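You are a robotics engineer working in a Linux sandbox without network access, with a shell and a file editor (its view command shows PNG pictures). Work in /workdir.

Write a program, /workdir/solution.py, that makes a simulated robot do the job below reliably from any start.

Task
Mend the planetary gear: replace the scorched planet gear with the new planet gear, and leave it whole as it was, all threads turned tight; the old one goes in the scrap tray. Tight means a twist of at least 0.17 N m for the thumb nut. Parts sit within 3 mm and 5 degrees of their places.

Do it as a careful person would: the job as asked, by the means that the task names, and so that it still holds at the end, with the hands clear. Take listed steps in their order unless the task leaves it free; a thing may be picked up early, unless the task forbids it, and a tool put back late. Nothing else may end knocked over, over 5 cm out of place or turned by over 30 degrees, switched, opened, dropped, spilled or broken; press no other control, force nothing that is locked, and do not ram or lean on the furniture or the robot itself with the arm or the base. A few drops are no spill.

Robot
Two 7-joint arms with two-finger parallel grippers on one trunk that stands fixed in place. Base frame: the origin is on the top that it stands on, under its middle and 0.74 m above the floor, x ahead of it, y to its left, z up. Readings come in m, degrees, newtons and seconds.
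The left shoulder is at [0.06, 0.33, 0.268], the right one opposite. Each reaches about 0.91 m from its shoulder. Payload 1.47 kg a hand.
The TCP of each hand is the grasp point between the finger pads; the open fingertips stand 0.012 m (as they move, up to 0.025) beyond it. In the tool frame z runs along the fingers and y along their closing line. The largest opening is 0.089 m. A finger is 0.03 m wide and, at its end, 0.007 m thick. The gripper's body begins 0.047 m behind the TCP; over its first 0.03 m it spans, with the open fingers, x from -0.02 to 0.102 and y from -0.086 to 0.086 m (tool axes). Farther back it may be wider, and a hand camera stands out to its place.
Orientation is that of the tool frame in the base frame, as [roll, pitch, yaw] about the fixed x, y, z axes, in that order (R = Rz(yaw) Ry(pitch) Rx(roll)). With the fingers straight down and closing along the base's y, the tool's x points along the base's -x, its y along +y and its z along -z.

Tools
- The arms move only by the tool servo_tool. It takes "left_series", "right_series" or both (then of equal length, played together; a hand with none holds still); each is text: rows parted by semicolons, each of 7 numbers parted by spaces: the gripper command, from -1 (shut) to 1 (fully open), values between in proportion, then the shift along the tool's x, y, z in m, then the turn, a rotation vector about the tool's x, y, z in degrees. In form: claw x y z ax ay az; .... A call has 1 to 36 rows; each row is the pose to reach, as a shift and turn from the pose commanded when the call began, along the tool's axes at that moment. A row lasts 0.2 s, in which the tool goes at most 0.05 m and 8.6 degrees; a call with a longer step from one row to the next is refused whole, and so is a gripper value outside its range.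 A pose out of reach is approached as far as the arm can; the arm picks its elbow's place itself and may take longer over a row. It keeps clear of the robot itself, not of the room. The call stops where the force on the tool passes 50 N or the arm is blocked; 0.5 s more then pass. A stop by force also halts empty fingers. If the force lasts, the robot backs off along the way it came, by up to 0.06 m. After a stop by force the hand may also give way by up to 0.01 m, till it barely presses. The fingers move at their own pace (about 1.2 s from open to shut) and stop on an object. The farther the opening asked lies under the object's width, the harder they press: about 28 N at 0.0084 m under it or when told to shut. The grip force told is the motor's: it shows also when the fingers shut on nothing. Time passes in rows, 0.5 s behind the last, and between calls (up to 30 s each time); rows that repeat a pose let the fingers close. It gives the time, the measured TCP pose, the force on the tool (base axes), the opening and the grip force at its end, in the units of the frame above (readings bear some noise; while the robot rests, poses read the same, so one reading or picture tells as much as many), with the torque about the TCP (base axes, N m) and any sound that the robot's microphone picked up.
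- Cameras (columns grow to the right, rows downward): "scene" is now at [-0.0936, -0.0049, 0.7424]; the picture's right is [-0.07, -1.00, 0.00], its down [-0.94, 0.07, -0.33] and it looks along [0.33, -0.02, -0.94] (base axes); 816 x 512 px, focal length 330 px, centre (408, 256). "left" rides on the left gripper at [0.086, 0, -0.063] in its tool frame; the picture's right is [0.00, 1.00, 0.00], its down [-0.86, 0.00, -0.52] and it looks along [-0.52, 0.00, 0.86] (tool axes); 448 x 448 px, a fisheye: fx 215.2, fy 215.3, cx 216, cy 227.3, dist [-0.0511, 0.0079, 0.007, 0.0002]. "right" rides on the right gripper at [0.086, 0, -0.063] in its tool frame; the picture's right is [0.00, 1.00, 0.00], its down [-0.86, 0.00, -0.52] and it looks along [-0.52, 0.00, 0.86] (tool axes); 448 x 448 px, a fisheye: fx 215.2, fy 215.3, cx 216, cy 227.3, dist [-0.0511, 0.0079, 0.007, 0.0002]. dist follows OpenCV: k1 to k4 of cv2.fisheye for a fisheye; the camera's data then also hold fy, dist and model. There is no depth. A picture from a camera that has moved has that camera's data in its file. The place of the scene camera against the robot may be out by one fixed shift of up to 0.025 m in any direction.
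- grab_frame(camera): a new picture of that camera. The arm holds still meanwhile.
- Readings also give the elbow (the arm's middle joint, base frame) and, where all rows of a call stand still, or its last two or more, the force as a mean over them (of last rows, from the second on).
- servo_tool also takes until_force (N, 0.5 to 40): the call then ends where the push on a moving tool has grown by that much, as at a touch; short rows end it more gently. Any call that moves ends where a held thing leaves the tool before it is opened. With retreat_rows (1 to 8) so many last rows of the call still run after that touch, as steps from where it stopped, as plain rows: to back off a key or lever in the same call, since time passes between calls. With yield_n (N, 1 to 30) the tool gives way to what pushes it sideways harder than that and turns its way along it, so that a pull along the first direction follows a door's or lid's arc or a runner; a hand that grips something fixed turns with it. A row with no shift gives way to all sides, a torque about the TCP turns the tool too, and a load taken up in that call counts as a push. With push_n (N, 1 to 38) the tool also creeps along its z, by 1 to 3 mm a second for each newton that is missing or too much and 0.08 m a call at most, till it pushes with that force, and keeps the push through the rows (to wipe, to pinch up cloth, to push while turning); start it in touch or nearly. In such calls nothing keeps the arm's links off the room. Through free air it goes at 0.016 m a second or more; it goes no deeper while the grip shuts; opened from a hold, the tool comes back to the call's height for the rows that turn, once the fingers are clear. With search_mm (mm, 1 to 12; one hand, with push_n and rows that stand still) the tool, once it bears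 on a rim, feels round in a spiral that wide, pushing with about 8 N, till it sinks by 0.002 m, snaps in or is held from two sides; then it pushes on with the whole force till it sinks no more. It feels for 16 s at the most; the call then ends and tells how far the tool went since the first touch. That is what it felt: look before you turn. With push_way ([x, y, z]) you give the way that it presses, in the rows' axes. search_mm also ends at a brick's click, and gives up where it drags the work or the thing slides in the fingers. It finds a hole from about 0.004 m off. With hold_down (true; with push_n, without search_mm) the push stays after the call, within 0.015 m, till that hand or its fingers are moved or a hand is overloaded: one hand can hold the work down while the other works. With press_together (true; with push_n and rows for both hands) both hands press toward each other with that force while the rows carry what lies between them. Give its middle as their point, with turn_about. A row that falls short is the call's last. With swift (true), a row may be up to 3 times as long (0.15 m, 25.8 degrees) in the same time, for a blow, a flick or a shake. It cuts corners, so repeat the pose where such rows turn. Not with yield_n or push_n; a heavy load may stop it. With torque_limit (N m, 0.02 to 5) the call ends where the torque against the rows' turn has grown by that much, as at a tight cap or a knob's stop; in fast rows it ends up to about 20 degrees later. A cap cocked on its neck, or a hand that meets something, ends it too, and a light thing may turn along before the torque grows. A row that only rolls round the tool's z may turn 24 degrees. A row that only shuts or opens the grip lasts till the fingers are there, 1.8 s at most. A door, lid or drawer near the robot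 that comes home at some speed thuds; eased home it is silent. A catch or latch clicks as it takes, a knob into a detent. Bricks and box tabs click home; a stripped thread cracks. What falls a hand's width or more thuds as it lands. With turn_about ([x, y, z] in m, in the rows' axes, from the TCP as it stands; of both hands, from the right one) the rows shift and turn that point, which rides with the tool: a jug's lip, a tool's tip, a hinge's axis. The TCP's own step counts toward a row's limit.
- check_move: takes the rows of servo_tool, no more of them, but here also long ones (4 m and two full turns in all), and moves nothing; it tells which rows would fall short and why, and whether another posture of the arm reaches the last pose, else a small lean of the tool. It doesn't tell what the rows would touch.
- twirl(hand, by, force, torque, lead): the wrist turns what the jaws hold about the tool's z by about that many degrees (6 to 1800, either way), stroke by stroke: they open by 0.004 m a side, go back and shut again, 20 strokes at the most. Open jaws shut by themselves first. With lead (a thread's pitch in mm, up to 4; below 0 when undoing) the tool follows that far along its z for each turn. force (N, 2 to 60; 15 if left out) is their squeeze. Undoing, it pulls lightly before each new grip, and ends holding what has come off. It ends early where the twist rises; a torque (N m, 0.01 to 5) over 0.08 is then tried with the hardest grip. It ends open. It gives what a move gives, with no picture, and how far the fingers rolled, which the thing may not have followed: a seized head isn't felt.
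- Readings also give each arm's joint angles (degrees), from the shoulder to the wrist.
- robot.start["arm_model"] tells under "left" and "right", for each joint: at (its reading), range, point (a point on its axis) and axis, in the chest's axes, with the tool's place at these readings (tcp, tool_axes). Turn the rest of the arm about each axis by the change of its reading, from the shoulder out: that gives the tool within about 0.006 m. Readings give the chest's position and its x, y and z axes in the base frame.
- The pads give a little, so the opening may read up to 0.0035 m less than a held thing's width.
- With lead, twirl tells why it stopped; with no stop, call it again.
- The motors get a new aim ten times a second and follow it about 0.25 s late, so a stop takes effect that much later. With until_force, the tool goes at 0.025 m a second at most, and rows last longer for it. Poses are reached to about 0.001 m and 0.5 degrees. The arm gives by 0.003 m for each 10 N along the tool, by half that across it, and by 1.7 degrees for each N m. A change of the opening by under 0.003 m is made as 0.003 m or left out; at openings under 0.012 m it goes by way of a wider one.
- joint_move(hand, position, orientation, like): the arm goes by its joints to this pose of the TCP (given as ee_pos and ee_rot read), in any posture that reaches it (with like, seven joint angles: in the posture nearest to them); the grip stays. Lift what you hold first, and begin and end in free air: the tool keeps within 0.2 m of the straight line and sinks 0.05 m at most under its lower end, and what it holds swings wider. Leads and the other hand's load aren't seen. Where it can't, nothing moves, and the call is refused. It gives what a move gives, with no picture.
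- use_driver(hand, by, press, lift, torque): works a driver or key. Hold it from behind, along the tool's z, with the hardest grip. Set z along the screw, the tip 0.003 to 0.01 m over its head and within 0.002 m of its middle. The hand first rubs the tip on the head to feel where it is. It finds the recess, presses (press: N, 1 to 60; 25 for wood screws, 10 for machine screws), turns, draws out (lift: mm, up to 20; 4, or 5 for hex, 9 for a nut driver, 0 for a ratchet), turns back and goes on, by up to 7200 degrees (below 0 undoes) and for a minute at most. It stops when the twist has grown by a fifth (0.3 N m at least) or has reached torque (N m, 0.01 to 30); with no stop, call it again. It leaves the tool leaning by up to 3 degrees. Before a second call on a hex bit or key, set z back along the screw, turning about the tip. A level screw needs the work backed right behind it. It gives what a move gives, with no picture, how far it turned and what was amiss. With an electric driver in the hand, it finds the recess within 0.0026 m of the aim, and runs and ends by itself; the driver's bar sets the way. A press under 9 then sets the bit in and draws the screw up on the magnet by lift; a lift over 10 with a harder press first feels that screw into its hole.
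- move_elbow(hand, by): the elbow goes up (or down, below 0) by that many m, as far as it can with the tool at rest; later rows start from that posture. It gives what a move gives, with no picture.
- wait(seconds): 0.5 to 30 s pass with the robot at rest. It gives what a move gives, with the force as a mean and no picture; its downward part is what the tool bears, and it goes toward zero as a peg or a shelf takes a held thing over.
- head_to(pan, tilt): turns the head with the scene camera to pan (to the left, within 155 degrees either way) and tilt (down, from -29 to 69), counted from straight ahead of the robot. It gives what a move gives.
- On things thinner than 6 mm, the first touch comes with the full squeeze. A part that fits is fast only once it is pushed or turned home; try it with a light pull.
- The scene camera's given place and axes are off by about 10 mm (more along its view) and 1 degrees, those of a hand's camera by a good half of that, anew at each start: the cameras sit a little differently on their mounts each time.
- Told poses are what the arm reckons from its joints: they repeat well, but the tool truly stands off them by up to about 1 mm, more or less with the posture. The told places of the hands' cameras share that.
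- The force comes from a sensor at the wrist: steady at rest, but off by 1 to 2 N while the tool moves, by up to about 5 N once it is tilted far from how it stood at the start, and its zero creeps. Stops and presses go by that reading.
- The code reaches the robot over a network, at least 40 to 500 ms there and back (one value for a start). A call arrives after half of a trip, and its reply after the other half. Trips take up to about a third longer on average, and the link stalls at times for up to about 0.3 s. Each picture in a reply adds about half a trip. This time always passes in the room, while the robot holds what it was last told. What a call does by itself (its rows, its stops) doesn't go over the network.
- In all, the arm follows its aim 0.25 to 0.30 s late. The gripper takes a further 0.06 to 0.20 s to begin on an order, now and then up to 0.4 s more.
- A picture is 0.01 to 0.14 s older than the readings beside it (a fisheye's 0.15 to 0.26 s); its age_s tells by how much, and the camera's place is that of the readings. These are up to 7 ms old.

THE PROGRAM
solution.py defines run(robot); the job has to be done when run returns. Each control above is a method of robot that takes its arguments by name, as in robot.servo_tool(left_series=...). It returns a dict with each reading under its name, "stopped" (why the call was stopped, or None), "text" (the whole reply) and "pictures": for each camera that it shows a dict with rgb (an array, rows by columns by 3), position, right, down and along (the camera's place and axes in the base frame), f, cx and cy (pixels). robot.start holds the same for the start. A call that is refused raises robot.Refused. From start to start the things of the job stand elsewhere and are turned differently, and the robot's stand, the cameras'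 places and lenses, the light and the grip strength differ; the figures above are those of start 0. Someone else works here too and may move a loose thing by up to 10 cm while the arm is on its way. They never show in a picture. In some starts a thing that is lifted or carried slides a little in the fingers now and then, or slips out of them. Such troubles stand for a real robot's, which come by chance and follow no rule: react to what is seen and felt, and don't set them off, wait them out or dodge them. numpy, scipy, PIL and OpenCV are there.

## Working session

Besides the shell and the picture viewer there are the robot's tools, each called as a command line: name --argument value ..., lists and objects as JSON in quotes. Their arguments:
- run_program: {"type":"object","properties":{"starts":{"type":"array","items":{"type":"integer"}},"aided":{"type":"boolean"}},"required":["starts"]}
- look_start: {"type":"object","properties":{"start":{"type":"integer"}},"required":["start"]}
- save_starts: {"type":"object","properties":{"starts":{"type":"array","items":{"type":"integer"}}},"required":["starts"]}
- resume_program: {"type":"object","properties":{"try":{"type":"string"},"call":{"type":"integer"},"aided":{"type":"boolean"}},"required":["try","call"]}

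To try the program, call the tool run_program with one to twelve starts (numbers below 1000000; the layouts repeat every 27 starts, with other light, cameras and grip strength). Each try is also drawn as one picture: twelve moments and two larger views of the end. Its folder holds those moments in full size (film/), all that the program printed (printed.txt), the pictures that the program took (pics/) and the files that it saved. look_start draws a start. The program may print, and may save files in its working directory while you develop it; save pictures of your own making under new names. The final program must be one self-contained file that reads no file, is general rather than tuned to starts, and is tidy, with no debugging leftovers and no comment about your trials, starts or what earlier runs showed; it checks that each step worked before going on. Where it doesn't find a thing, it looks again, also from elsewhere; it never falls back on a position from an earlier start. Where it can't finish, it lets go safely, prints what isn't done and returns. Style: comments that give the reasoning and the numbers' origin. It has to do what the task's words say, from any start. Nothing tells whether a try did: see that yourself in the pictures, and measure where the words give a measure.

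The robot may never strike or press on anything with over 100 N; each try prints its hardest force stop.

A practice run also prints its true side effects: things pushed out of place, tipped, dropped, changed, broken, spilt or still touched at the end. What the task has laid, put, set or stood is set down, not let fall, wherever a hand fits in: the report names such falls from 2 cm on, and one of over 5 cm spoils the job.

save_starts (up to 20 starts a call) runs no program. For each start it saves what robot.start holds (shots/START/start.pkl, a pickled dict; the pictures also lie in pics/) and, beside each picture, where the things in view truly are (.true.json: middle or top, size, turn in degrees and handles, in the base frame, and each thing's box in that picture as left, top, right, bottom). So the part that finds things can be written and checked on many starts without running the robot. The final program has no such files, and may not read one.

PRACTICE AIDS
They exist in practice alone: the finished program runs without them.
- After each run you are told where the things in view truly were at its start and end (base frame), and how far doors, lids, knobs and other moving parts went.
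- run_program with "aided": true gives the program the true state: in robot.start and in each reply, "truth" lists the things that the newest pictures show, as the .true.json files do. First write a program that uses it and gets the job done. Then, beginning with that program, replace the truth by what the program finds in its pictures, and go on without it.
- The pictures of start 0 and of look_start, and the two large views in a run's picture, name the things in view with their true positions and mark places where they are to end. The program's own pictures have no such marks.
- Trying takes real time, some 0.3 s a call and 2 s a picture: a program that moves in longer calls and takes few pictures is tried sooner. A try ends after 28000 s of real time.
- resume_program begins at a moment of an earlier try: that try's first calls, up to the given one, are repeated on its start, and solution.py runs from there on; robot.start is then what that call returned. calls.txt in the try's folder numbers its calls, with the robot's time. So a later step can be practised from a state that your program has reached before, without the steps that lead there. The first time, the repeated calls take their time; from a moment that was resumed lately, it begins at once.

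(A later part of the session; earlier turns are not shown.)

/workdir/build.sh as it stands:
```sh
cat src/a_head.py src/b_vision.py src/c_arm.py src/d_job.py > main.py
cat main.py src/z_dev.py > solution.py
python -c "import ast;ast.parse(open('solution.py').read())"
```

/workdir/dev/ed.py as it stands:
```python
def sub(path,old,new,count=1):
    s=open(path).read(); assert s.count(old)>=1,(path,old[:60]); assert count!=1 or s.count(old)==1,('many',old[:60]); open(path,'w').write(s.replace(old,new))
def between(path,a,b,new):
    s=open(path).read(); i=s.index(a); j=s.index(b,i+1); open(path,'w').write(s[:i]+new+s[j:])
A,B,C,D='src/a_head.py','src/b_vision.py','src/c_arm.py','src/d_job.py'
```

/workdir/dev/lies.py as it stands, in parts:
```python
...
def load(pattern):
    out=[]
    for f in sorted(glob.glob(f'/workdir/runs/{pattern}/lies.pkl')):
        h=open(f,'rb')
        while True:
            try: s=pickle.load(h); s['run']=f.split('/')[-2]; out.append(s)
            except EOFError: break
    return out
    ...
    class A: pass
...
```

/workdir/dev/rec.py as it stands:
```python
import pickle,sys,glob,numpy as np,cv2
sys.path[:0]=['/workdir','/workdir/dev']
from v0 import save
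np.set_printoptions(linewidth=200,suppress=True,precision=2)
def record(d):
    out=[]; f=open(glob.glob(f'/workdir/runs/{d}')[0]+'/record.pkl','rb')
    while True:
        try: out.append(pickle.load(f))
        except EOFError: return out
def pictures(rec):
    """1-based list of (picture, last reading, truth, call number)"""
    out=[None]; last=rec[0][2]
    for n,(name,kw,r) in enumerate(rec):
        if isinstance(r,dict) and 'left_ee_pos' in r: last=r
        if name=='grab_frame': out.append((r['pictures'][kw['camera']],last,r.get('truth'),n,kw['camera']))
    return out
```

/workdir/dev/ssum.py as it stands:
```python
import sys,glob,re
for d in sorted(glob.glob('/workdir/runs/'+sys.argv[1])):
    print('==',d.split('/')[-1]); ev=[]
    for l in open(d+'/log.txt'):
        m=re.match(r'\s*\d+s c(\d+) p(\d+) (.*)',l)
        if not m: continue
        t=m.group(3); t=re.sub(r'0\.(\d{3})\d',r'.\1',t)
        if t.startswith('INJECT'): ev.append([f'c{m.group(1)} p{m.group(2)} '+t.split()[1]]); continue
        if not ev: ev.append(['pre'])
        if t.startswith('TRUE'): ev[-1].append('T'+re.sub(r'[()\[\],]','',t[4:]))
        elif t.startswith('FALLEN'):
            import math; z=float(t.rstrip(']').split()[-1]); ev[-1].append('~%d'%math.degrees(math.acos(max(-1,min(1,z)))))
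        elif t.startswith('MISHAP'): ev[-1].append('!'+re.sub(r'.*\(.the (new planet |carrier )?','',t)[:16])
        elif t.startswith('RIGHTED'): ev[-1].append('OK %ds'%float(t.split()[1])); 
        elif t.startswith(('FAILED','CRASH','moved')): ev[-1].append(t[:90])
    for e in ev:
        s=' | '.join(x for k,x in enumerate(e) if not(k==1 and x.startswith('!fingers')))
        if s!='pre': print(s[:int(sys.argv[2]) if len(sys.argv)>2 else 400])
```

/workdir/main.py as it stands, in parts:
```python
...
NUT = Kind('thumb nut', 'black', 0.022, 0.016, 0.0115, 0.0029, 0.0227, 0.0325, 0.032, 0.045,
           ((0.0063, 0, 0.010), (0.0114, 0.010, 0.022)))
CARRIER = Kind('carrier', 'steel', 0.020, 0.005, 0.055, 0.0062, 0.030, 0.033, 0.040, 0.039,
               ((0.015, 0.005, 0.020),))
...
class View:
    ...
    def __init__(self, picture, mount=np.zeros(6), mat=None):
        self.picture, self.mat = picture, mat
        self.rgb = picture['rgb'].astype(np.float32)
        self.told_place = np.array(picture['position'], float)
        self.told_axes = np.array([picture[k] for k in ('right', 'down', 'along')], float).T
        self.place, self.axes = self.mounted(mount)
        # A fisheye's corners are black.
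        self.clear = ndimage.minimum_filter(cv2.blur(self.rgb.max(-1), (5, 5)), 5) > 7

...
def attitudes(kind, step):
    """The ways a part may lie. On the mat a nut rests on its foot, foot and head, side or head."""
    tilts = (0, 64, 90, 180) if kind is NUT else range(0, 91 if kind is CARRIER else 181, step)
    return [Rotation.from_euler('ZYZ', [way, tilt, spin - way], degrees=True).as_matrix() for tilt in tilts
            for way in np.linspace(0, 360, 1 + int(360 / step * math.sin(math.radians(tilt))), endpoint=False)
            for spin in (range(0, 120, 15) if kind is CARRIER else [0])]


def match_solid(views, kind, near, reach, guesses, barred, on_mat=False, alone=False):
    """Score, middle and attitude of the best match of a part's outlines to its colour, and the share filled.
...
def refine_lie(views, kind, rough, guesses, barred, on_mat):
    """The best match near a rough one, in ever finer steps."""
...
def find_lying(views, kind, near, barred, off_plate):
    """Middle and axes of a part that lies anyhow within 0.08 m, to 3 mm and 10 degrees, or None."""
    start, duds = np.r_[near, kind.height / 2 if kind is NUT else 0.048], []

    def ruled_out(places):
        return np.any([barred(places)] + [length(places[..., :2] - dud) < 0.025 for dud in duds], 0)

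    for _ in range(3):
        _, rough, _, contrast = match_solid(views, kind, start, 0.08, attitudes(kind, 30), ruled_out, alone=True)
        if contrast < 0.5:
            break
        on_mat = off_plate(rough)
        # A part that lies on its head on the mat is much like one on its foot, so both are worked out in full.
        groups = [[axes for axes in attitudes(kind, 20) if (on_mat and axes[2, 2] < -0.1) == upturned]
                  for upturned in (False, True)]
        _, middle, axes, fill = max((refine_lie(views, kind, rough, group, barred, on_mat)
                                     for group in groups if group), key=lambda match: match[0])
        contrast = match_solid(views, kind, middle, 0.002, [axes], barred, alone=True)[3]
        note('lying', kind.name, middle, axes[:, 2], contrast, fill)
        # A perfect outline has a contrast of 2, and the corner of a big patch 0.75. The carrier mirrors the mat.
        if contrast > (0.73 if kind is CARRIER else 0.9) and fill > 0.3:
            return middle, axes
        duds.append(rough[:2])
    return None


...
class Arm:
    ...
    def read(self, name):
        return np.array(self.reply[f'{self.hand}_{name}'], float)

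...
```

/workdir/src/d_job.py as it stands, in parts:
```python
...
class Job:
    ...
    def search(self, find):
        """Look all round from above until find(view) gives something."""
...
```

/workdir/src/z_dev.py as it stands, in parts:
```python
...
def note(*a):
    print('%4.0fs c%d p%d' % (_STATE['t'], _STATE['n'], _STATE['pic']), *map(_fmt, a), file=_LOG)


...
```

run_program --starts '[21,8,3,15,18,10]' --aided true

```text
start 21: the program ran to its end; ended at 1278 s after 855 calls; force stops 0; side effects: none; picture: runs/034_start21/film.png
truly, at the start (base frame, m): ring gear middle [0.155, 0.035, 0.022], turned 0.0 degrees; planet gear middle [0.2, 0.035, 0.026], turned 10.0 degrees; planet gear middle [0.133, 0.074, 0.026], turned 130.0 degrees; planet gear middle [0.044, -0.095, 0.012], turned 85.0 degrees; sun gear middle [0.155, 0.035, 0.045], turned 0.0 degrees; planet carrier middle [0.166, 0.035, 0.049], turned -90.0 degrees; thumb nut middle [0.2, 0.035, 0.056], turned -90.0 degrees; thumb nut middle [0.133, 0.074, 0.056], turned -90.0 degrees; thumb nut middle [0.132, -0.004, 0.056], turned -90.0 degrees; hand wheel middle [0.155, 0.035, 0.078], turned 0.0 degrees; scorched planet gear middle [0.132, -0.004, 0.026], turned -110.0 degrees; scrap top [0.109, -0.209, 0.004], turned -167.0 degrees; leaflet middle [0.439, -0.03, 0.133], turned -84.0 degrees; scrap tray middle [0.109, -0.209, 0.012], turned -167.0 degrees
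truly, at the end (base frame, m): ring gear middle [0.155, 0.035, 0.022], turned 0.0 degrees; planet gear middle [0.2, 0.035, 0.026], turned 9.0 degrees; planet gear middle [0.132, 0.074, 0.026], turned 130.0 degrees; planet gear middle [0.133, -0.004, 0.026], turned -129.0 degrees; sun gear middle [0.155, 0.035, 0.045], turned 0.0 degrees; planet carrier middle [0.167, 0.035, 0.049], turned -90.0 degrees; thumb nut middle [0.295, -0.038, 0.011], turned -122.0 degrees; thumb nut middle [0.291, 0.106, 0.011], turned -164.0 degrees; thumb nut middle [0.19, -0.106, 0.011], turned -30.0 degrees; hand wheel middle [0.29, 0.033, 0.014], turned -158.0 degrees; scorched planet gear middle [0.109, -0.209, 0.016], turned -148.0 degrees; scrap top [0.109, -0.209, 0.004], turned -167.0 degrees; leaflet middle [0.418, -0.935, 0.133], turned -90.0 degrees; vacuum gauge middle [0.21, -0.81, 0.018], turned -90.0 degrees; gauge stand middle [0.21, -0.81, 0.005], turned -90.0 degrees; leaflet middle [0.449, 0.995, 0.133], turned -90.0 degrees

start 8: the program ran to its end; ended at 1455 s after 933 calls; force stops 0; side effects: none; picture: runs/034_start8/film.png
truly, at the start (base frame, m): ring gear middle [0.155, 0.035, 0.022], turned 0.0 degrees; planet gear middle [0.2, 0.035, 0.026], turned 10.0 degrees; planet gear middle [0.132, 0.074, 0.026], turned 130.0 degrees; planet gear middle [0.182, -0.222, 0.012], turned 122.0 degrees; sun gear middle [0.155, 0.035, 0.045], turned 0.0 degrees; planet carrier middle [0.166, 0.035, 0.049], turned -90.0 degrees; thumb nut middle [0.2, 0.035, 0.056], turned -90.0 degrees; thumb nut middle [0.133, 0.074, 0.056], turned -90.0 degrees; thumb nut middle [0.132, -0.004, 0.056], turned -90.0 degrees; hand wheel middle [0.155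, 0.035, 0.078], turned 0.0 degrees; scorched planet gear middle [0.133, -0.004, 0.026], turned -110.0 degrees; scrap top [0.015, -0.151, 0.004], turned 177.0 degrees; leaflet middle [0.368, 0.099, 0.133], turned -88.0 degrees
truly, at the end (base frame, m): ring gear middle [0.155, 0.036, 0.022], turned 1.0 degrees; planet gear middle [0.2, 0.035, 0.026], turned 11.0 degrees; planet gear middle [0.132, 0.074, 0.026], turned 130.0 degrees; planet gear middle [0.133, -0.004, 0.026], turned -90.0 degrees; sun gear middle [0.155, 0.035, 0.045], turned 0.0 degrees; planet carrier middle [0.15, 0.025, 0.049], turned 150.0 degrees; thumb nut middle [0.22, 0.175, 0.011], turned -119.0 degrees; thumb nut middle [0.171, 0.163, 0.011], turned -26.0 degrees; thumb nut middle [0.15, -0.109, 0.011], turned -26.0 degrees; hand wheel middle [0.2, -0.132, 0.014], turned 40.0 degrees; scorched planet gear middle [0.013, -0.149, 0.016], turned -169.0 degrees; scrap top [0.015, -0.151, 0.004], turned 177.0 degrees; leaflet middle [0.419, -0.935, 0.133], turned -90.0 degrees; vacuum gauge middle [0.21, -0.81, 0.018], turned -90.0 degrees; wheel middle [0.094, 0.86, 0.025], turned 0.0 degrees; gauge stand middle [0.21, -0.81, 0.005], turned -90.0 degrees

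start 3: the program ran to its end; ended at 1450 s after 819 calls; force stops 0; side effects: none; picture: runs/034_start3/film.png
truly, at the start (base frame, m): ring gear middle [0.145, -0.035, 0.022], turned -180.0 degrees; planet gear middle [0.1, -0.035, 0.026], turned -170.0 degrees; planet gear middle [0.168, -0.074, 0.026], turned -50.0 degrees; planet gear middle [0.05, 0.123, 0.012], turned -21.0 degrees; sun gear middle [0.145, -0.035, 0.045], turned -180.0 degrees; planet carrier middle [0.134, -0.035, 0.049], turned 90.0 degrees; thumb nut middle [0.1, -0.035, 0.056], turned 90.0 degrees; thumb nut middle [0.167, -0.074, 0.056], turned 90.0 degrees; thumb nut middle [0.168, 0.004, 0.056], turned 90.0 degrees; hand wheel middle [0.145, -0.035, 0.078], turned -180.0 degrees; scorched planet gear middle [0.167, 0.004, 0.026], turned 70.0 degrees; scrap top [0.22, 0.24, 0.004], turned 90.0 degrees; scrap tray middle [0.22, 0.24, 0.012], turned 90.0 degrees
truly, at the end (base frame, m): ring gear middle [0.145, -0.035, 0.022], turned -180.0 degrees; planet gear middle [0.1, -0.035, 0.026], turned -170.0 degrees; planet gear middle [0.167, -0.074, 0.026], turned -50.0 degrees; planet gear middle [0.168, 0.003, 0.026], turned 130.0 degrees; sun gear middle [0.145, -0.035, 0.045], turned 179.0 degrees; planet carrier middle [0.151, -0.025, 0.049], turned -30.0 degrees; thumb nut middle [0.146, 0.105, 0.011], turned 150.0 degrees; thumb nut middle [0.285, -0.111, 0.011], turned 151.0 degrees; thumb nut middle [0.285, 0.037, 0.011], turned 60.0 degrees; hand wheel middle [0.297, -0.034, 0.014], turned -180.0 degrees; scorched planet gear middle [0.217, 0.241, 0.016], turned 10.0 degrees; scrap top [0.22, 0.24, 0.004], turned 90.0 degrees; wheel middle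 [0.206, -0.86, 0.025], turned 180.0 degrees; spacer middle [0.195, -0.79, 0.027], turned 90.0 degrees; wheel chock middle [0.205, -0.86, 0.004], turned 90.0 degrees; gear motor middle [0.285, -0.857, 0.01], turned -90.0 degrees

start 15: the program ran to its end; ended at 1425 s after 881 calls; force stops 0; side effects: none; picture: runs/034_start15/film.png
truly, at the start (base frame, m): ring gear middle [0.155, 0.035, 0.022], turned 0.0 degrees; planet gear middle [0.2, 0.035, 0.026], turned 10.0 degrees; planet gear middle [0.133, 0.074, 0.026], turned 130.0 degrees; planet gear middle [0.156, -0.159, 0.012], turned 120.0 degrees; sun gear middle [0.155, 0.035, 0.045], turned 0.0 degrees; planet carrier middle [0.166, 0.035, 0.049], turned -90.0 degrees; thumb nut middle [0.2, 0.035, 0.056], turned -90.0 degrees; thumb nut middle [0.133, 0.074, 0.056], turned -90.0 degrees; thumb nut middle [0.132, -0.004, 0.056], turned -90.0 degrees; hand wheel middle [0.155, 0.035, 0.078], turned 0.0 degrees; scorched planet gear middle [0.132, -0.004, 0.026], turned -110.0 degrees; scrap top [0.019, -0.173, 0.004], turned 43.0 degrees; leaflet middle [0.449, 0.026, 0.133], turned -90.0 degrees
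truly, at the end (base frame, m): ring gear middle [0.156, 0.035, 0.022], turned 0.0 degrees; planet gear middle [0.2, 0.036, 0.026], turned 9.0 degrees; planet gear middle [0.132, 0.074, 0.026], turned 129.0 degrees; planet gear middle [0.133, -0.005, 0.026], turned -129.0 degrees; sun gear middle [0.155, 0.035, 0.045], turned 1.0 degrees; planet carrier middle [0.15, 0.025, 0.049], turned 150.0 degrees; thumb nut middle [0.295, 0.103, 0.011], turned -120.0 degrees; thumb nut middle [0.279, 0.166, 0.011], turned -29.0 degrees; thumb nut middle [0.213, -0.08, 0.011], turned -36.0 degrees; hand wheel middle [0.3, 0.034, 0.014], turned -90.0 degrees; scorched planet gear middle [0.017, -0.172, 0.016], turned -169.0 degrees; scrap top [0.019, -0.173, 0.004], turned 43.0 degrees; leaflet middle [0.418, -0.935, 0.133], turned -90.0 degrees; vacuum gauge middle [0.21, -0.81, 0.018], turned -90.0 degrees; gauge stand middle [0.21, -0.81, 0.005], turned -90.0 degrees; leaflet middle [0.449, 0.995, 0.133], turned -90.0 degrees

start 18: the program ran to its end; ended at 2416 s after 1213 calls; force stops 0; side effects: none; picture: runs/034_start18/film.png
truly, at the start (base frame, m): ring gear middle [0.145, -0.035, 0.022], turned -180.0 degrees; planet gear middle [0.1, -0.035, 0.026], turned -170.0 degrees; planet gear middle [0.168, -0.074, 0.026], turned -50.0 degrees; planet gear middle [0.116, 0.167, 0.012], turned 130.0 degrees; sun gear middle [0.145, -0.035, 0.045], turned -180.0 degrees; planet carrier middle [0.134, -0.035, 0.049], turned 90.0 degrees; thumb nut middle [0.1, -0.035, 0.056], turned 90.0 degrees; thumb nut middle [0.167, -0.074, 0.056], turned 90.0 degrees; thumb nut middle [0.168, 0.004, 0.056], turned 90.0 degrees; hand wheel middle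 [0.145, -0.035, 0.078], turned -180.0 degrees; scorched planet gear middle [0.167, 0.004, 0.026], turned 70.0 degrees; scrap top [0.22, 0.24, 0.004], turned 90.0 degrees; scrap tray middle [0.22, 0.24, 0.012], turned 90.0 degrees
truly, at the end (base frame, m): 
FAILED the fingers are empty

start 10: the program ran to its end; ended at 1937 s after 1070 calls; force stops 0; side effects: none; picture: runs/034_start10/film.png
truly, at the start (base frame, m): ring gear middle [0.145, 0.015, 0.022], turned -180.0 degrees; planet gear middle [0.1, 0.015, 0.026], turned -170.0 degrees; planet gear middle [0.168, -0.024, 0.026], turned -50.0 degrees; planet gear middle [0.292, 0.029, 0.012], turned 80.0 degrees; sun gear middle [0.145, 0.015, 0.045], turned -180.0 degrees; planet carrier middle [0.134, 0.015, 0.049], turned 90.0 degrees; thumb nut middle [0.1, 0.015, 0.056], turned 90.0 degrees; thumb nut middle [0.167, -0.024, 0.056], turned 90.0 degrees; thumb nut middle [0.168, 0.054, 0.056], turned 90.0 degrees; hand wheel middle [0.145, 0.015, 0.078], turned -180.0 degrees; scorched planet gear middle [0.167, 0.054, 0.026], turned 70.0 degrees; scrap top [0.175, 0.186, 0.004], turned -78.0 degrees; scrap tray middle [0.175, 0.186, 0.012], turned -78.0 degrees
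truly, at the end (base frame, m): ring gear middle [0.145, 0.015, 0.022], turned -180.0 degrees; planet gear middle [0.1, 0.015, 0.026], turned -169.0 degrees; planet gear middle [0.167, -0.024, 0.026], turned -48.0 degrees; planet gear middle [0.168, 0.054, 0.026], turned -89.0 degrees; sun gear middle [0.145, 0.015, 0.045], turned 177.0 degrees; planet carrier middle [0.134, 0.014, 0.049], turned 90.0 degrees; thumb nut middle [0.258, -0.116, 0.011], turned 154.0 degrees; thumb nut middle [0.192, -0.125, 0.011], turned 152.0 degrees; thumb nut middle [0.285, 0.107, 0.011], turned 150.0 degrees; hand wheel middle [0.298, -0.053, 0.014], turned -180.0 degrees; scorched planet gear middle [0.176, 0.185, 0.016], turned 12.0 degrees; scrap top [0.177, 0.185, 0.004], turned -77.0 degrees; wheel middle [0.206, -0.81, 0.025], turned 180.0 degrees; robot chassis middle [0.152, -0.945, 0.03], turned 90.0 degrees; adapter disc middle [0.29, 0.85, 0.007], turned 110.0 degrees; spacer middle [0.195, -0.74, 0.027], turned 90.0 degrees
```

```bash
cd /workdir; python dev/ssum.py '034_*' 700
```

```text
== 034_start10
c261 p34 new | T .185 .010 .025 175 | ~180 | !hand met somethi | T .185 .010 .025 175 | ~180 | !hand met somethi | T .185 .010 .025 175 | ~180 | !is not seen to s | T .117 -.127 .012 180 | ~180 | !is not seen to s | T .131 -.118 .025 90 | ~90 | !is not seen to s | T .289 .028 .012 0 | ~0 | OK 353s
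c469 p63 new | T .064 -.126 .012 0 | ~0 | OK 99s
c532 p74 new | T .167 .054 .026 0 | ~0 | OK 86s
c586 p83 new | T .217 -.012 .042 0 | ~0 | OK 75s
c634 p91 new | T .136 -.126 .012 0 | ~0 | OK 94s | moved carrier [.301 .182] [.313 .232]
c756 p110 carrier | T .253 .162 .014 8 | ~0 | !hand met somethi | T .253 .162 .014 8 | ~0 | !hand met somethi | T .253 .162 .014 8 | ~0 | OK 201s
c854 p127 carrier | T .257 .043 .019 11 | ~0 | OK 102s
c914 p138 carrier | T .253 .026 .028 25 | ~25 | !is not seen to s | T .287 .029 .010 0 | ~0 | OK 136s
c991 p150 carrier | T .264 .032 .017 10 | ~0 | OK 102s
== 034_start15
c259 p34 new | T .133 -.094 .017 137 | ~143 | !is not seen to s | T .195 -.144 .012 0 | ~0 | OK 14s
c354 p49 new | T .204 -.112 .012 0 | ~0 | OK 67s
c402 p57 new | T .135 -.091 .012 0 | ~0 | OK 71s
c452 p65 new | T .169 .003 .036 35 | ~126 | !hand met somethi | T .169 .003 .036 35 | ~143 | !hand met somethi | T .169 .003 .036 35 | ~25 | OK 139s
c546 p79 new | T .132 -.004 .026 0 | ~0 | OK 72s
c626 p93 carrier | T .250 -.057 .022 0 | ~0 | OK 72s
c675 p101 carrier | T .243 -.052 .022 0 | ~0 | OK 89s
c737 p112 carrier | T .172 .027 .067 40 | ~36 | !is not seen to s | T .280 -.088 .010 0 | ~0 | OK 125s
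c814 p124 carrier | T .261 -.083 .017 9 | ~0 | OK 67s
== 034_start18
c256 p34 new | T .149 .061 .027 53 | ~53 | !is not seen to s | T .202 -.176 .012 0 | ~0 | OK 148s
c338 p46 new | T .145 .035 .042 0 | ~0 | OK 87s
c387 p54 new | T .235 -.160 .026 43 | ~36 | OK 87s
c436 p62 new | T .174 .089 .012 180 | ~180 | !is not seen to s | T .092 .120 .012 180 | ~180 | !is not seen to s | T .138 .116 .025 90 | ~91 | !is not seen to s | T .256 -.233 .012 0 | ~0 | OK 292s
c598 p85 new | T .232 -.187 .023 30 | ~25 | !is not seen to s | T .261 -.231 .012 0 | ~0 | OK 169s
c732 p105 carrier | T .225 .078 .018 11 | ~0 | OK 11s
c794 p116 carrier | T .264 .013 .012 164 | ~0 | !fingers did not  | T .266 .012 .012 164 | ~0 | !fingers are empt | T .264 .026 .013 164 | ~0 | !fingers are empt | T .262 .035 .011 176 | ~0 | !fingers are empt | T .263 .041 .011 176 | ~0 | !hand met somethi | T .263 .041 .011 176 | ~0 | !fingers are empt | T .262 .080 .010 180 | ~0 | !fingers are empt | T  | ~0 | !fingers are empt | T .263 .080 .010 180 | ~0 | !fingers are empt | T  | ~0 | !hand met somethi | T .262 .079 .010 180 | ~0 | !fingers are empt | T .262 .079 .010 180 | ~0 | !fingers are empt | T .262 .079 .010 180 | ~0 | !fingers did not  | T .263 .078 .010 180 | ~0 | !fingers are empt | T .263 .078 .010 180 | ~0 | !fingers are emp
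== 034_start21
c261 p34 new | T .089 -.074 .019 18 | ~0 | OK 88s
c325 p45 new | T .198 .072 .046 9 | ~0 | OK 8s
c386 p56 new | T .203 .151 .018 15 | ~0 | OK 83s
c457 p67 new | T .081 -.084 .012 0 | ~0 | OK 69s
c507 p75 new | T .255 .203 .012 0 | ~0 | OK 65s
c604 p88 carrier | T .211 -.061 .025 27 | ~25 | OK 9s
c666 p99 carrier | T .199 -.010 .042 7 | ~0 | OK 67s
c714 p107 carrier | T .246 -.098 .015 10 | ~0 | OK 83s
c775 p118 carrier | T .254 -.110 .014 8 | ~0 | OK 88s
== 034_start3
c252 p34 new | T .167 .004 .026 0 | ~0 | OK 79s
c303 p43 new | T .167 .004 .026 0 | ~0 | OK 76s
c353 p52 new | T .241 -.160 .012 0 | ~0 | OK 92s
c413 p63 new | T .232 -.155 .012 0 | ~0 | OK 94s
c473 p74 new | T .206 -.109 .034 28 | ~25 | !fingers are empt | T .061 .126 .012 0 | ~0 | OK 148s
c593 p94 carrier | T .217 .066 .020 14 | ~0 | OK 74s
c641 p102 carrier | T .181 .027 .040 0 | ~0 | OK 75s
c690 p110 carrier | T .204 .062 .021 13 | ~0 | OK 10s
c751 p121 carrier | T .176 .012 .048 0 | ~0 | OK 84s
== 034_start8
c262 p33 new | T .151 -.083 .026 44 | ~36 | OK 77s
c315 p41 new | T .182 -.103 .025 39 | ~36 | !is not seen to s | T .212 -.198 .012 0 | ~0 | OK 113s
c404 p54 new | T .168 -.079 .025 90 | ~89 | !is not seen to s | T .173 -.167 .012 0 | ~0 | OK 136s
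c497 p69 new | T .169 -.077 .019 17 | ~0 | OK 82s
c558 p80 new | T .156 -.075 .020 22 | ~25 | OK 88s
c648 p96 carrier | T .237 -.095 .024 26 | ~25 | OK 74s
c697 p104 carrier | T .261 -.111 .011 3 | ~0 | !hand met somethi | T .262 -.111 .011 3 | ~0 | !is not seen to s | T .315 -.196 .010 0 | ~0 | OK 143s
c792 p119 carrier | T .285 -.142 .010 0 | ~0 | OK 67s
c840 p127 carrier | T .221 -.056 .028 22 | ~25 | !is not seen to s | T .302 -.196 .010 0 | ~0 | OK 116s
```

```bash
cd /workdir && python - <<'EOF'
import glob,re,collections
C=collections.Counter(); full=0
for f in sorted(glob.glob('runs/*/log.txt')):
    L=open(f).read().split('\n'); run=f.split('/')[1]
    nuts=sum('tighten ' in l for l in L); full+=nuts>=3
    for k,l in enumerate(L):
        if 'MISHAP' in l and ('empty' in l or 'slid' in l) or ('left the tool' in l):
            prev=' '.join(L[max(0,k-3):k])
            if 'INJECT' in prev or 'grip [' in prev or 'TOSS' in prev: continue
            if 'MISHAP' in l:
                m=re.search(r'MISHAP (.*?) (\w+)\((.*)',l); key=(m.group(1) if m else l[-40:],'slid' if 'slid' in l else 'empty'); C[key]+=1
                if 'nut' in l and 'empty' in l or 'wheel' in l or 'scorched' in l: print(run,l[:110],'|| prev:',L[k-1][:90])
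print(full,'full',C)
EOF
grep -n "INJECT" runs/034_start18/log.txt | tail -2
```

```text
021_start10  301s c133 p19 MISHAP thumb nut Astray('the fingers are empty') || prev:  301s c133 p19 STOPPED servo_tool stopped in row 3 (right hand): the held thing left the t
021_start10  417s c184 p23 MISHAP thumb nut Astray('the fingers are empty') || prev:  417s c184 p23 STOPPED servo_tool stopped in row 4 (right hand): the force on the tool pas
021_start21  604s c351 p57 MISHAP scorched planet Astray('the fingers are empty') || prev:  604s c351 p57 STOPPED servo_tool stopped in row 15 (left hand): the held thing left the t
021_start22  577s c308 p50 MISHAP scorched planet Astray('the fingers are empty') || prev:  556s c293 p47 parked ([0.1919 0.1751], -8.3841) [0.1916 0.1746] 29.9560
021_start3 1529s c821 p103 MISHAP hand wheel Trouble('the hand wheel has slid in the fingers') || prev: 1529s c821 p103 hover hand wheel [-0.0010 -0.0003] [-0.0004 0.0005] 0.0825
54 full Counter({('carrier', 'empty'): 14, ('thumb nut', 'slid'): 6, ('new planet', 'empty'): 4, ('new planet', 'slid'): 3, ('thumb nut', 'empty'): 2, ('scorched planet', 'empty'): 2, ('carrier', 'slid'): 1, ('hand wheel', 'slid'): 1})
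134:1418s c732 p105 INJECT carrier 4 14 [0.2249 0.0702 0.0766 -4.1 -0.0134 0.0286]
146:1529s c794 p116 INJECT carrier 10 14 [0.1719 -0.0011 0.1142 -11.2 0.0236 0.0114]
```

```bash
cd /workdir && sed -n 1,30p runs/021_start10/log.txt | cut -c1-170; grep -B6 -A3 "scorched planet Astray" runs/021_start21/log.txt runs/021_start22/log.txt | cut -d/ -f3- | cut -c1-170
```

```text
  75s c58 p13 gripped hand wheel expected [0.0002 0.0005] seen [0.0006 -0.0001] above 0.0001
  77s c59 p13 SOUND (heard: pop)
  83s c63 p14 over spot hand wheel [0.2971 -0.0537] 0.0000 0.0358
  88s c65 p14 set down hand wheel 0.0006 True
  92s c69 p15 parked ([0.2981 -0.0536], 0.0000) [0.2968 -0.0539] -0.0000
 105s c78 p16 gripped thumb nut expected [-0.0001 0.0000] seen [0.0000 0.0000] above 0.0000
 192s c94 p16 unscrewed 15
 198s c99 p17 over spot thumb nut [0.2851 0.1063] 0.0000 0.0360
 202s c101 p17 set down thumb nut 0.0011 True
 207s c105 p18 parked ([0.2855 0.1062], 0.0000) [0.2857 0.1063] 71.5000
 223s c116 p19 gripped thumb nut expected [0.0003 0.0005] seen [0.0010 0.0001] above 0.0003
 298s c130 p19 unscrewed 13
 299s c131 p19 MISHAP thumb nut Trouble('the arm fell short of its aim')
 301s c133 p19 STOPPED servo_tool stopped in row 3 (right hand): the held thing left the tool; the commanded pose is now the measured one
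 301s c133 p19 MISHAP thumb nut Astray('the fingers are empty')
 321s c146 p20 gripped thumb nut expected [0.0007 0.0004] seen [-0.0054 -0.0002] above 0.0005
 330s c148 p20 unscrewed 1
 337s c153 p21 over spot thumb nut [0.2571 -0.1177] 0.0000 0.0357
 342s c155 p21 set down thumb nut -0.0056 True
 347s c159 p22 parked ([0.2639 -0.1173], 0.0000) [0.2574 -0.1172] 71.4000
 357s c167 p23 gripped thumb nut expected [0.0010 0.0001] seen [0.0012 0.0001] above -0.0003
 410s c177 p23 unscrewed 9
 411s c178 p23 MISHAP thumb nut Trouble('the arm fell short of its aim')
 413s c180 p23 STOPPED servo_tool stopped in row 3 (right hand): the force on the tool passed its limit at 50 N (the readings are from after the stop); the commanded pose
 413s c180 p23 MISHAP thumb nut Trouble('stopped in row 3 (right hand): the force on the tool passed its limit at 50 N (the readings are from after the stop); the command
 415s c182 p23 STOPPED servo_tool stopped in row 5 (right hand): the force on the tool passed its limit at 67 N (the readings are from after the stop); the commanded pose
 415s c182 p23 MISHAP thumb nut Trouble('stopped in row 5 (right hand): the force on the tool passed its limit at 67 N (the readings are from after the stop); the command
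 417s c184 p23 STOPPED servo_tool stopped in row 4 (right hand): the force on the tool passed its limit at 57 N (the readings are from after the stop); the commanded pose
 417s c184 p23 MISHAP thumb nut Astray('the fingers are empty')
 421s c186 p23 MISHAP thumb nut Trouble('the arm fell short of its aim')
log.txt- 566s c320 p51 tray ([0.1187 -0.2051], 16) None [0.1190 -0.2047 0.0460 0.0000 -0.0000 -0.0000] 0.0313
log.txt- 574s c325 p52 over spot scorched planet [0.2867 0.1069] -22.5000 0.0357
log.txt- 578s c327 p52 set down scorched planet 0.0000 True
log.txt- 581s c331 p53 parked ([0.2875 0.1068], -9.9203) [0.2870 0.1069] -30.6468
log.txt- 600s c348 p57 picked scorched planet expected [0.0001 -0.0000] seen [0.0001 -0.0003]
log.txt- 604s c351 p57 STOPPED servo_tool stopped in row 15 (left hand): the held thing left the tool; the commanded pose is now the measured one
log.txt: 604s c351 p57 MISHAP scorched planet Astray('the fingers are empty')
log.txt- 608s c355 p58 in tray 0.0000
log.txt: 669s c419 p74 MISHAP scorched planet Astray('the scorched planet is not to be seen')
log.txt- 672s c423 p75 in tray 0.0000
log.txt: 732s c487 p91 MISHAP scorched planet Astray('the scorched planet is not to be seen')
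log.txt- 735s c491 p92 in tray 0.0000
log.txt: 795s c555 p108 MISHAP scorched planet Astray('the scorched planet is not to be seen')
log.txt- 798s c559 p109 in tray 0.0000
log.txt: 859s c623 p125 MISHAP scorched planet Astray('the scorched planet is not to be seen')
log.txt- 862s c627 p126 in tray 0.0000
log.txt: 922s c691 p142 MISHAP scorched planet Astray('the scorched planet is not to be seen')
log.txt- 926s c695 p143 in tray 0.0000
log.txt: 986s c759 p159 MISHAP scorched planet Astray('the scorched planet is not to be seen')
log.txt- 989s c763 p160 in tray 0.0000
log.txt:1049s c827 p176 MISHAP scorched planet Astray('the scorched planet is not to be seen')
log.txt-1057s c831 p176 END
--
log.txt- 508s c256 p39 parked ([0.2475 -0.1573], 7.3831) [0.2475 -0.1573] -13.0365
log.txt- 529s c273 p43 picked scorched planet expected [0.0004 -0.0000] seen [-0.0001 0.0000]
log.txt- 535s c278 p44 tray ([0.0985 -0.1331], 84) None [0.0986 -0.1331 0.0459 0.0000 -0.0000 -0.0000] 0.0320
log.txt- 549s c287 p46 over spot scorched planet [0.1915 0.1749] 0.0000 0.0359
log.txt- 553s c289 p46 set down scorched planet 0.0024 False
log.txt- 556s c293 p47 parked ([0.1919 0.1751], -8.3841) [0.1916 0.1746] 29.9560
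log.txt: 577s c308 p50 MISHAP scorched planet Astray('the fingers are empty')
log.txt- 582s c312 p51 in tray 0.1276
log.txt- 586s c316 p52 moved scorched planet [0.1920 0.1749] [0.1483 0.2477]
log.txt- 586s c334 p52 MISHAP scorched planet OutOfReach('the arm does not get there')
```

```bash
cd /workdir && cat > /tmp/nat.py <<'EOF'
import glob,re,sys; sys.path.insert(0,'/workdir/dev')
from rec import *
for f in sorted(glob.glob('runs/0[23]*/log.txt')):
    L=open(f).read().split('\n'); run=f.split('/')[1]; rec=None
    for k,l in enumerate(L):
        if 'MISHAP' in l and 'empty' in l and ('carrier' in l or 'new planet' in l):
            prev=' '.join(L[max(0,k-3):k])
            if 'INJECT' in prev or 'grip [' in prev or 'TOSS' in prev: continue
            rec=rec or record(run); n=int(re.search(r' c(\d+)',l).group(1)); name,kw,r=rec[n]
            h='left' if 'left_series' in kw else 'right' if 'right_series' in kw else None
            if not h: print(run,name); continue
            pk=[x for x in L[:k] if 'picked' in x][-1]; n0=int(re.search(r' c(\d+)',pk).group(1))
            fal=[x for x in L[k:k+8] if 'FALLEN' in x]
            print(run,l.split()[4] if l.split()[3]=='MISHAP' else '',np.round(r[h+'_ee_pos'],3),'from',np.round(rec[n0][2][h+'_ee_pos'],3),'dt %.1f'%(r['t']-rec[n0][2]['t']),(r['stopped'] or '')[:18],fal[0].split('FALLEN')[1] if fal else '')
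EOF
python /tmp/nat.py
```

```text
Traceback (most recent call last):
  File "/tmp/nat.py", line 12, in <module>
    pk=[x for x in L[:k] if 'picked' in x][-1]; n0=int(re.search(r' c(\d+)',pk).group(1))
       ~~~~~~~~~~~~~~~~~~~~~~~~~~~~~~~~~~~^^^^
IndexError: list index out of range
```

```bash
cd /workdir && sed -i "s/if 'picked' in x\]/if 'picked' in x or 'grip' in x]/" /tmp/nat.py && python /tmp/nat.py
```

```text
Traceback (most recent call last):
  File "/tmp/nat.py", line 14, in <module>
    print(run,l.split()[4] if l.split()[3]=='MISHAP' else '',np.round(r[h+'_ee_pos'],3),'from',np.round(rec[n0][2][h+'_ee_pos'],3),'dt %.1f'%(r['t']-rec[n0][2]['t']),(r['stopped'] or '')[:18],fal[0].split('FALLEN')[1] if fal else '')
                                                                                                        ~~~~~~~~~~^^^^^^^^^^^^^
KeyError: 'right_ee_pos'
```

```bash
cd /workdir && sed -i "s/n0=int(re.search(r' c(\\\\d+)',pk).group(1))/n0=int(re.search(r' c(\\\\d+)',pk).group(1)); n0-=rec[n0][0] in ('grab_frame','check_move')/" /tmp/nat.py && python /tmp/nat.py
```

```text
021_start10 carrier [0.14 0.01 0.12] from [0.15 0.01 0.07] dt 3.7 stopped in row 11  
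021_start10 carrier [0.15 0.01 0.12] from [0.14 0.01 0.07] dt 3.7 stopped in row 11  
021_start10 carrier [0.15 0.01 0.12] from [0.14 0.01 0.07] dt 3.7 stopped in row 11  
021_start10 carrier [0.15 0.01 0.12] from [0.15 0.01 0.07] dt 3.7 stopped in row 11  
021_start10 carrier [0.14 0.01 0.12] from [0.15 0.01 0.07] dt 3.6 stopped in row 11  
021_start10 carrier [0.15 0.01 0.12] from [0.14 0.01 0.07] dt 3.7 stopped in row 11  
021_start10 carrier [0.14 0.01 0.12] from [0.14 0.01 0.07] dt 3.7 stopped in row 11  
021_start10 carrier [0.14 0.01 0.12] from [0.14 0.01 0.07] dt 3.7 stopped in row 11  
021_start14 new [0.28 0.18 0.04] from [0.17 0.1  0.06] dt 60.8  
027_start34 carrier [ 0.29 -0.2   0.03] from [0.07 0.15 0.04] dt 36.1   carrier [0.2146 -0.2495 0.0100] [0.0000 0.0000 1.0]
027_start38 carrier [0.29 0.24 0.07] from [0.32 0.28 0.03] dt 3.0 stopped in row 5 (  carrier [0.3134 0.2657 0.0100] [0.0000 0.0000 1.0]
027_start38 carrier [0.29 0.17 0.07] from [0.33 0.21 0.03] dt 3.1 stopped in row 5 (  carrier [0.3171 0.1936 0.0100] [0.0000 0.0000 1.0]
027_start39 carrier [ 0.12 -0.01  0.1 ] from [0.09 0.1  0.03] dt 4.9 stopped in row 9 (  carrier [0.1151 0.0300 0.0200] [0.0825 0.0834 1.0]
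027_start45 new [0.12 0.17 0.06] from [0.12 0.17 0.04] dt 3.5 stopped in row 1 (  new planet [0.1183 0.1682 0.0140] [-0.0038 0.0870 1.0]
027_start46 carrier [0.3  0.19 0.07] from [0.34 0.22 0.03] dt 3.5 stopped in row 5 (  carrier [0.3258 0.2125 0.0100] [0.0000 0.0000 1.0]
029_start37 new [0.29 0.03 0.04] from [0.17 0.05 0.06] dt 36.7   new planet [0.3369 0.0765 0.0140] [0.0870 0.0038 1.0]
030_start62 new [ 0.17 -0.08  0.08] from [ 0.21 -0.17  0.04] dt 3.4 stopped in row 8 (  new planet [0.1734 -0.0722 0.0130] [-0.0863 0.0152 -1.0]
033_start24 carrier [0.27 0.11 0.05] from [0.27 0.11 0.03] dt 2.2 stopped in row 1 (  carrier [0.2666 0.1215 0.0140] [0.0000 0.0000 1.0]
```

```bash
cd /workdir && cat > /tmp/car.py <<'EOF'
import sys; sys.argv=['x','main']; sys.path[:0]=['/workdir/dev','/workdir']
import lies, numpy as np, math
from multiprocessing import Pool
from scipy.spatial.transform import Rotation
M=lies.M
def att(kind,step):
    tilts=range(0,181,step)
    return [Rotation.from_euler('ZYZ',[way,tilt,spin-way],degrees=True).as_matrix() for tilt in tilts if tilt<=90 or tilt>=150
            for way in np.linspace(0,360,1+int(360/step*math.sin(math.radians(tilt))),endpoint=False) for spin in range(0,120,15)]
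M.attitudes=att
SC=[]
r0=M.refine_lie
def rl(*a):
    m=r0(*a); SC.append((round(m[0]),round(m[3],2),int(np.degrees(np.arccos(np.clip(m[2][2,2],-1,1)))),round(m[1][2],3))); return m
M.refine_lie=rl
def one(s):
    SC.clear(); r=lies.one((s,(0,1,2)))
    return r and r['far']<0.08 and (r['run'][4:],r['pic'],r['true'],round(r['z'],3),SC[:2],round(r['con'],2),round(r['dt']))
S=[s for s in lies.load('034_*') if s['name']=='carrier']
for r in Pool(2).map(one,S):
    if r: print(*r)
EOF
time python /tmp/car.py | sed 's/np.float64//g; s/np.float32//g'
```

```text
start10 113 8 0.014 [(1454, (0.84), 7, (0.014)), (1363, (0.69), 175, (0.01))] 1.81 7
start10 116 8 0.014 [(1468, (0.83), 0, (0.016)), (1450, (0.72), 170, (0.011))] 1.78 7
start10 119 8 0.014 [(1421, (0.8), 0, (0.018)), (1434, (0.71), 170, (0.011))] 1.64 6
start10 122 8 0.014 [(1428, (0.8), 0, (0.018)), (1449, (0.72), 170, (0.011))] 1.65 7
start10 130 11 0.019 [(1437, (0.85), 10, (0.018)), (1328, (0.68), 174, (0.014))] 1.83 6
start10 133 11 0.019 [(1532, (0.9), 9, (0.02)), (1461, (0.75), 171, (0.012))] 1.89 6
start10 141 25 0.028 [(1358, (0.83), 22, (0.026)), (1238, (0.72), 150, (0.018))] 1.82 7
start10 145 0 0.01 [(1513, (0.88), 0, (0.01)), (1254, (0.6), 180, (0.009))] 1.84 7
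start10 153 10 0.017 [(1488, (0.86), 7, (0.016)), (1386, (0.74), 165, (0.012))] 1.87 6
start10 156 10 0.017 [(1507, (0.88), 11, (0.017)), (1520, (0.78), 175, (0.01))] 1.73 7
start15 96 0 0.022 [(1525, (0.87), 4, (0.022))] 1.84 6
start15 104 0 0.022 [(1429, (0.8), 7, (0.026))] 1.78 6
start15 107 0 0.022 [(1526, (0.87), 0, (0.024))] 1.85 6
start15 115 40 0.067 [(769, (0.43), 39, (0.06))] 0.89 6
start15 119 0 0.01 [(1483, (0.85), 0, (0.012)), (1344, (0.65), 180, (0.009))] 1.82 6
start15 127 9 0.017 [(1482, (0.86), 11, (0.017)), (1419, (0.73), 180, (0.008))] 1.78 6
start18 108 11 0.018 [(1484, (0.88), 11, (0.016)), (1275, (0.63), 171, (0.014))] 1.83 6
start18 111 11 0.018 [(1512, (0.89), 11, (0.018)), (1329, (0.66), 161, (0.014))] 1.86 6
start18 122 164 0.012 [(1350, (0.78), 4, (0.021)), (1621, (0.85), 168, (0.014))] 1.77 6
start18 125 164 0.012 [(1330, (0.75), 7, (0.018)), (1607, (0.85), 162, (0.014))] 1.8 6
start18 128 164 0.013 [(1241, (0.7), 7, (0.02)), (1490, (0.75), 166, (0.016))] 1.65 7
start18 131 176 0.011 [(1308, (0.73), 7, (0.016)), (1571, (0.81), 175, (0.014))] 1.79 7
start18 134 176 0.011 [(1342, (0.76), 9, (0.017)), (1553, (0.81), 175, (0.014))] 1.79 7
start18 137 176 0.011 [(1316, (0.73), 4, (0.017)), (1604, (0.84), 176, (0.012))] 1.8 7
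start18 140 180 0.01 [(1302, (0.76), 11, (0.019)), (1601, (0.84), 176, (0.012))] 1.81 7
start18 146 180 0.01 [(1302, (0.76), 11, (0.017)), (1506, (0.77), 176, (0.01))] 1.8 7
start18 152 180 0.01 [(1340, (0.76), 9, (0.017)), (1538, (0.77), 168, (0.012))] 1.7 7
start18 155 180 0.01 [(1338, (0.77), 7, (0.017)), (1608, (0.83), 175, (0.01))] 1.76 7
start18 158 180 0.01 [(1347, (0.77), 9, (0.017)), (1536, (0.8), 172, (0.012))] 1.73 7
start18 161 180 0.01 [(1353, (0.77), 4, (0.017)), (1607, (0.83), 172, (0.01))] 1.77 6
start18 164 180 0.01 [(1334, (0.78), 9, (0.017)), (1587, (0.82), 175, (0.01))] 1.78 7
start18 167 180 0.01 [(1327, (0.78), 9, (0.017)), (1611, (0.83), 180, (0.01))] 1.79 7
start18 170 180 0.01 [(1349, (0.77), 6, (0.016)), (1587, (0.82), 176, (0.01))] 1.8 7
start18 176 180 0.01 [(1344, (0.75), 7, (0.015)), (1598, (0.82), 172, (0.011))] 1.79 6
start21 91 27 0.025 [(1134, (0.72), 25, (0.028))] 1.68 6
start21 94 27 0.025 [(1104, (0.5), 166, (0.028))] 1.39 6
start21 102 7 0.042 [(1274, (0.68), 7, (0.044))] 1.4 6
start21 113 10 0.015 [(1381, (0.78), 9, (0.02)), (1396, (0.69), 171, (0.011))] 1.64 6
start21 121 8 0.014 [(1472, (0.87), 7, (0.016)), (1331, (0.7), 172, (0.01))] 1.84 7
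start21 124 8 0.014 [(1481, (0.84), 14, (0.016)), (1422, (0.72), 170, (0.011))] 1.78 6
start3 97 14 0.02 [(1258, (0.78), 14, (0.02)), (1136, (0.63), 161, (0.014))] 1.71 7
start3 105 0 0.04 [(1308, (0.71), 0, (0.042))] 1.38 6
start3 116 13 0.021 [(1326, (0.79), 9, (0.022)), (1277, (0.68), 165, (0.016))] 1.77 6
start3 124 0 0.048 [(955, (0.49), 0, (0.046))] 1.23 6
start8 99 26 0.024 [(1418, (0.85), 26, (0.028)), (1378, (0.73), 158, (0.022))] 1.59 7
start8 107 3 0.011 [(1537, (0.91), 4, (0.012)), (1426, (0.72), 170, (0.011))] 1.54 7
start8 110 3 0.011 [(1520, (0.87), 0, (0.012)), (1460, (0.74), 172, (0.01))] 1.57 7
start8 114 0 0.01 [(1480, (0.83), 0, (0.01)), (1294, (0.62), 180, (0.008))] 1.83 7
start8 122 0 0.01 [(1500, (0.86), 0, (0.01)), (1272, (0.63), 172, (0.01))] 1.73 7
start8 130 22 0.028 [(1400, (0.84), 21, (0.026)), (1344, (0.77), 159, (0.018))] 1.55 7
start8 134 0 0.01 [(1479, (0.85), 0, (0.014)), (1256, (0.6), 180, (0.009))] 1.85 6
real	3m28.199s
user	6m7.087s
sys	0m1.116s
```

```bash
cd /workdir && cat > /tmp/e8.py <<'EOF'
import sys; sys.path.insert(0,'dev')
from ed import *
sub(B,'''    tilts = (0, 64, 90, 180) if kind is NUT else range(0, 91 if kind is CARRIER else 181, step)
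''','''    tilts = {NUT: (0, 64, 90, 180), CARRIER: (*range(0, 91, step), 160, 180)}.get(kind, range(0, 181, step))
''')
between(B,'''        # A part that lies on its head on the mat''','''        contrast = match_solid(views, kind, middle, 0.002''','''        # A part on its head is much like one on its foot, so both are worked out in full.
        upright, upturned = (
            refine_lie(views, kind, rough, [axes for axes in attitudes(kind, 20) if (axes[2, 2] > -0.1) == up],
                       barred, on_mat) for up in (True, False))
        note('ratio', on_mat, upturned[0] / upright[0], upright[2][2, 2], upturned[2][2, 2])
        margin = 1 if on_mat and kind is not CARRIER else 1.08
        _, middle, axes, fill = upturned if upturned[0] > margin * upright[0] else upright
''')
EOF
python /tmp/e8.py; sh build.sh; cat > /tmp/rat.py <<'EOF'
import sys; A=sys.argv[1:]; sys.argv=['x','main']; sys.path[:0]=['/workdir/dev','/workdir']
import lies, numpy as np, math
from multiprocessing import Pool
def one(s):
    r=lies.one((s,(0,1,2)))
    q=[n for n in lies.LAST if n[0]=='ratio']; T=lambda z:int(np.degrees(np.arccos(np.clip(z,-1,1))))
    return r and r['far']<0.08 and (bool(q[-1][1]),round(float(q[-1][2]),2),'true',r['true'],'z',round(float(r['z']),3),'up',T(q[-1][3]),'down',T(q[-1][4]),r['run'][2:],r['pic'],round(float(np.linalg.norm(r['err']))))
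S=[s for p in A[1:] for s in lies.load(p) if s['name']==A[0]]
R=sorted(r for r in Pool(2).map(one,S) if r)
for r in R:
    if not r[0] or r[1]>0.93 or r[3]>60: print(*r)
print(len(R))
EOF
time python /tmp/rat.py 'new planet' '034_*' '032_*'
```

```text
False 0.82 true 0 z 0.026 up 0 down 160 4_start3 37 0
False 0.82 true 0 z 0.026 up 0 down 165 4_start10 77 1
False 0.82 true 35 z 0.036 up 31 down 134 4_start15 74 1
False 0.83 true 0 z 0.026 up 0 down 156 4_start3 46 0
False 0.84 true 0 z 0.026 up 0 down 165 4_start15 82 1
False 0.86 true 35 z 0.036 up 32 down 139 4_start15 71 1
False 0.87 true 35 z 0.036 up 34 down 129 4_start15 68 1
False 0.9 true 28 z 0.034 up 23 down 144 4_start3 77 2
False 0.92 true 9 z 0.046 up 4 down 155 4_start21 48 1
False 0.93 true 0 z 0.042 up 4 down 164 4_start18 49 1
False 0.93 true 28 z 0.034 up 23 down 142 4_start3 80 2
False 0.94 true 9 z 0.046 up 10 down 155 4_start21 51 2
False 0.99 true 0 z 0.042 up 0 down 172 4_start10 86 3
False 1.07 true 175 z 0.025 up 14 down 162 4_start10 37 6
False 1.08 true 175 z 0.025 up 9 down 164 4_start10 46 5
False 1.08 true 175 z 0.025 up 9 down 175 4_start10 43 2
False 1.09 true 175 z 0.025 up 10 down 170 4_start10 40 2
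True 0.94 true 18 z 0.019 up 13 down 144 4_start21 40 1
True 0.94 true 22 z 0.02 up 20 down 144 4_start8 86 3
True 0.95 true 15 z 0.018 up 8 down 155 4_start21 62 2
True 0.95 true 44 z 0.026 up 40 down 153 4_start8 36 1
True 0.96 true 17 z 0.019 up 10 down 160 4_start8 75 2
True 0.97 true 90 z 0.025 up 91 down 90 4_start18 76 1
True 0.99 true 90 z 0.025 up 90 down 89 4_start10 54 2
True 1.0 true 90 z 0.025 up 89 down 89 4_start8 60 1
True 1.02 true 90 z 0.025 up 91 down 90 2_start5 54 2
True 1.02 true 90 z 0.025 up 95 down 90 2_start62 38 2
True 1.09 true 180 z 0.012 up 17 down 160 2_start62 34 4
True 1.13 true 180 z 0.012 up 17 down 164 2_start62 26 3
True 1.14 true 180 z 0.012 up 9 down 170 4_start18 72 1
True 1.14 true 180 z 0.012 up 10 down 170 4_start10 50 2
True 1.14 true 180 z 0.012 up 12 down 175 2_start62 30 1
True 1.16 true 180 z 0.012 up 4 down 170 4_start18 68 1
True 1.16 true 180 z 0.012 up 10 down 171 2_start5 50 2
True 1.17 true 137 z 0.017 up 19 down 142 4_start15 40 1
True 1.19 true 180 z 0.012 up 14 down 175 2_start5 47 2
96
real	3m10.248s
user	5m32.309s
sys	0m2.073s
```

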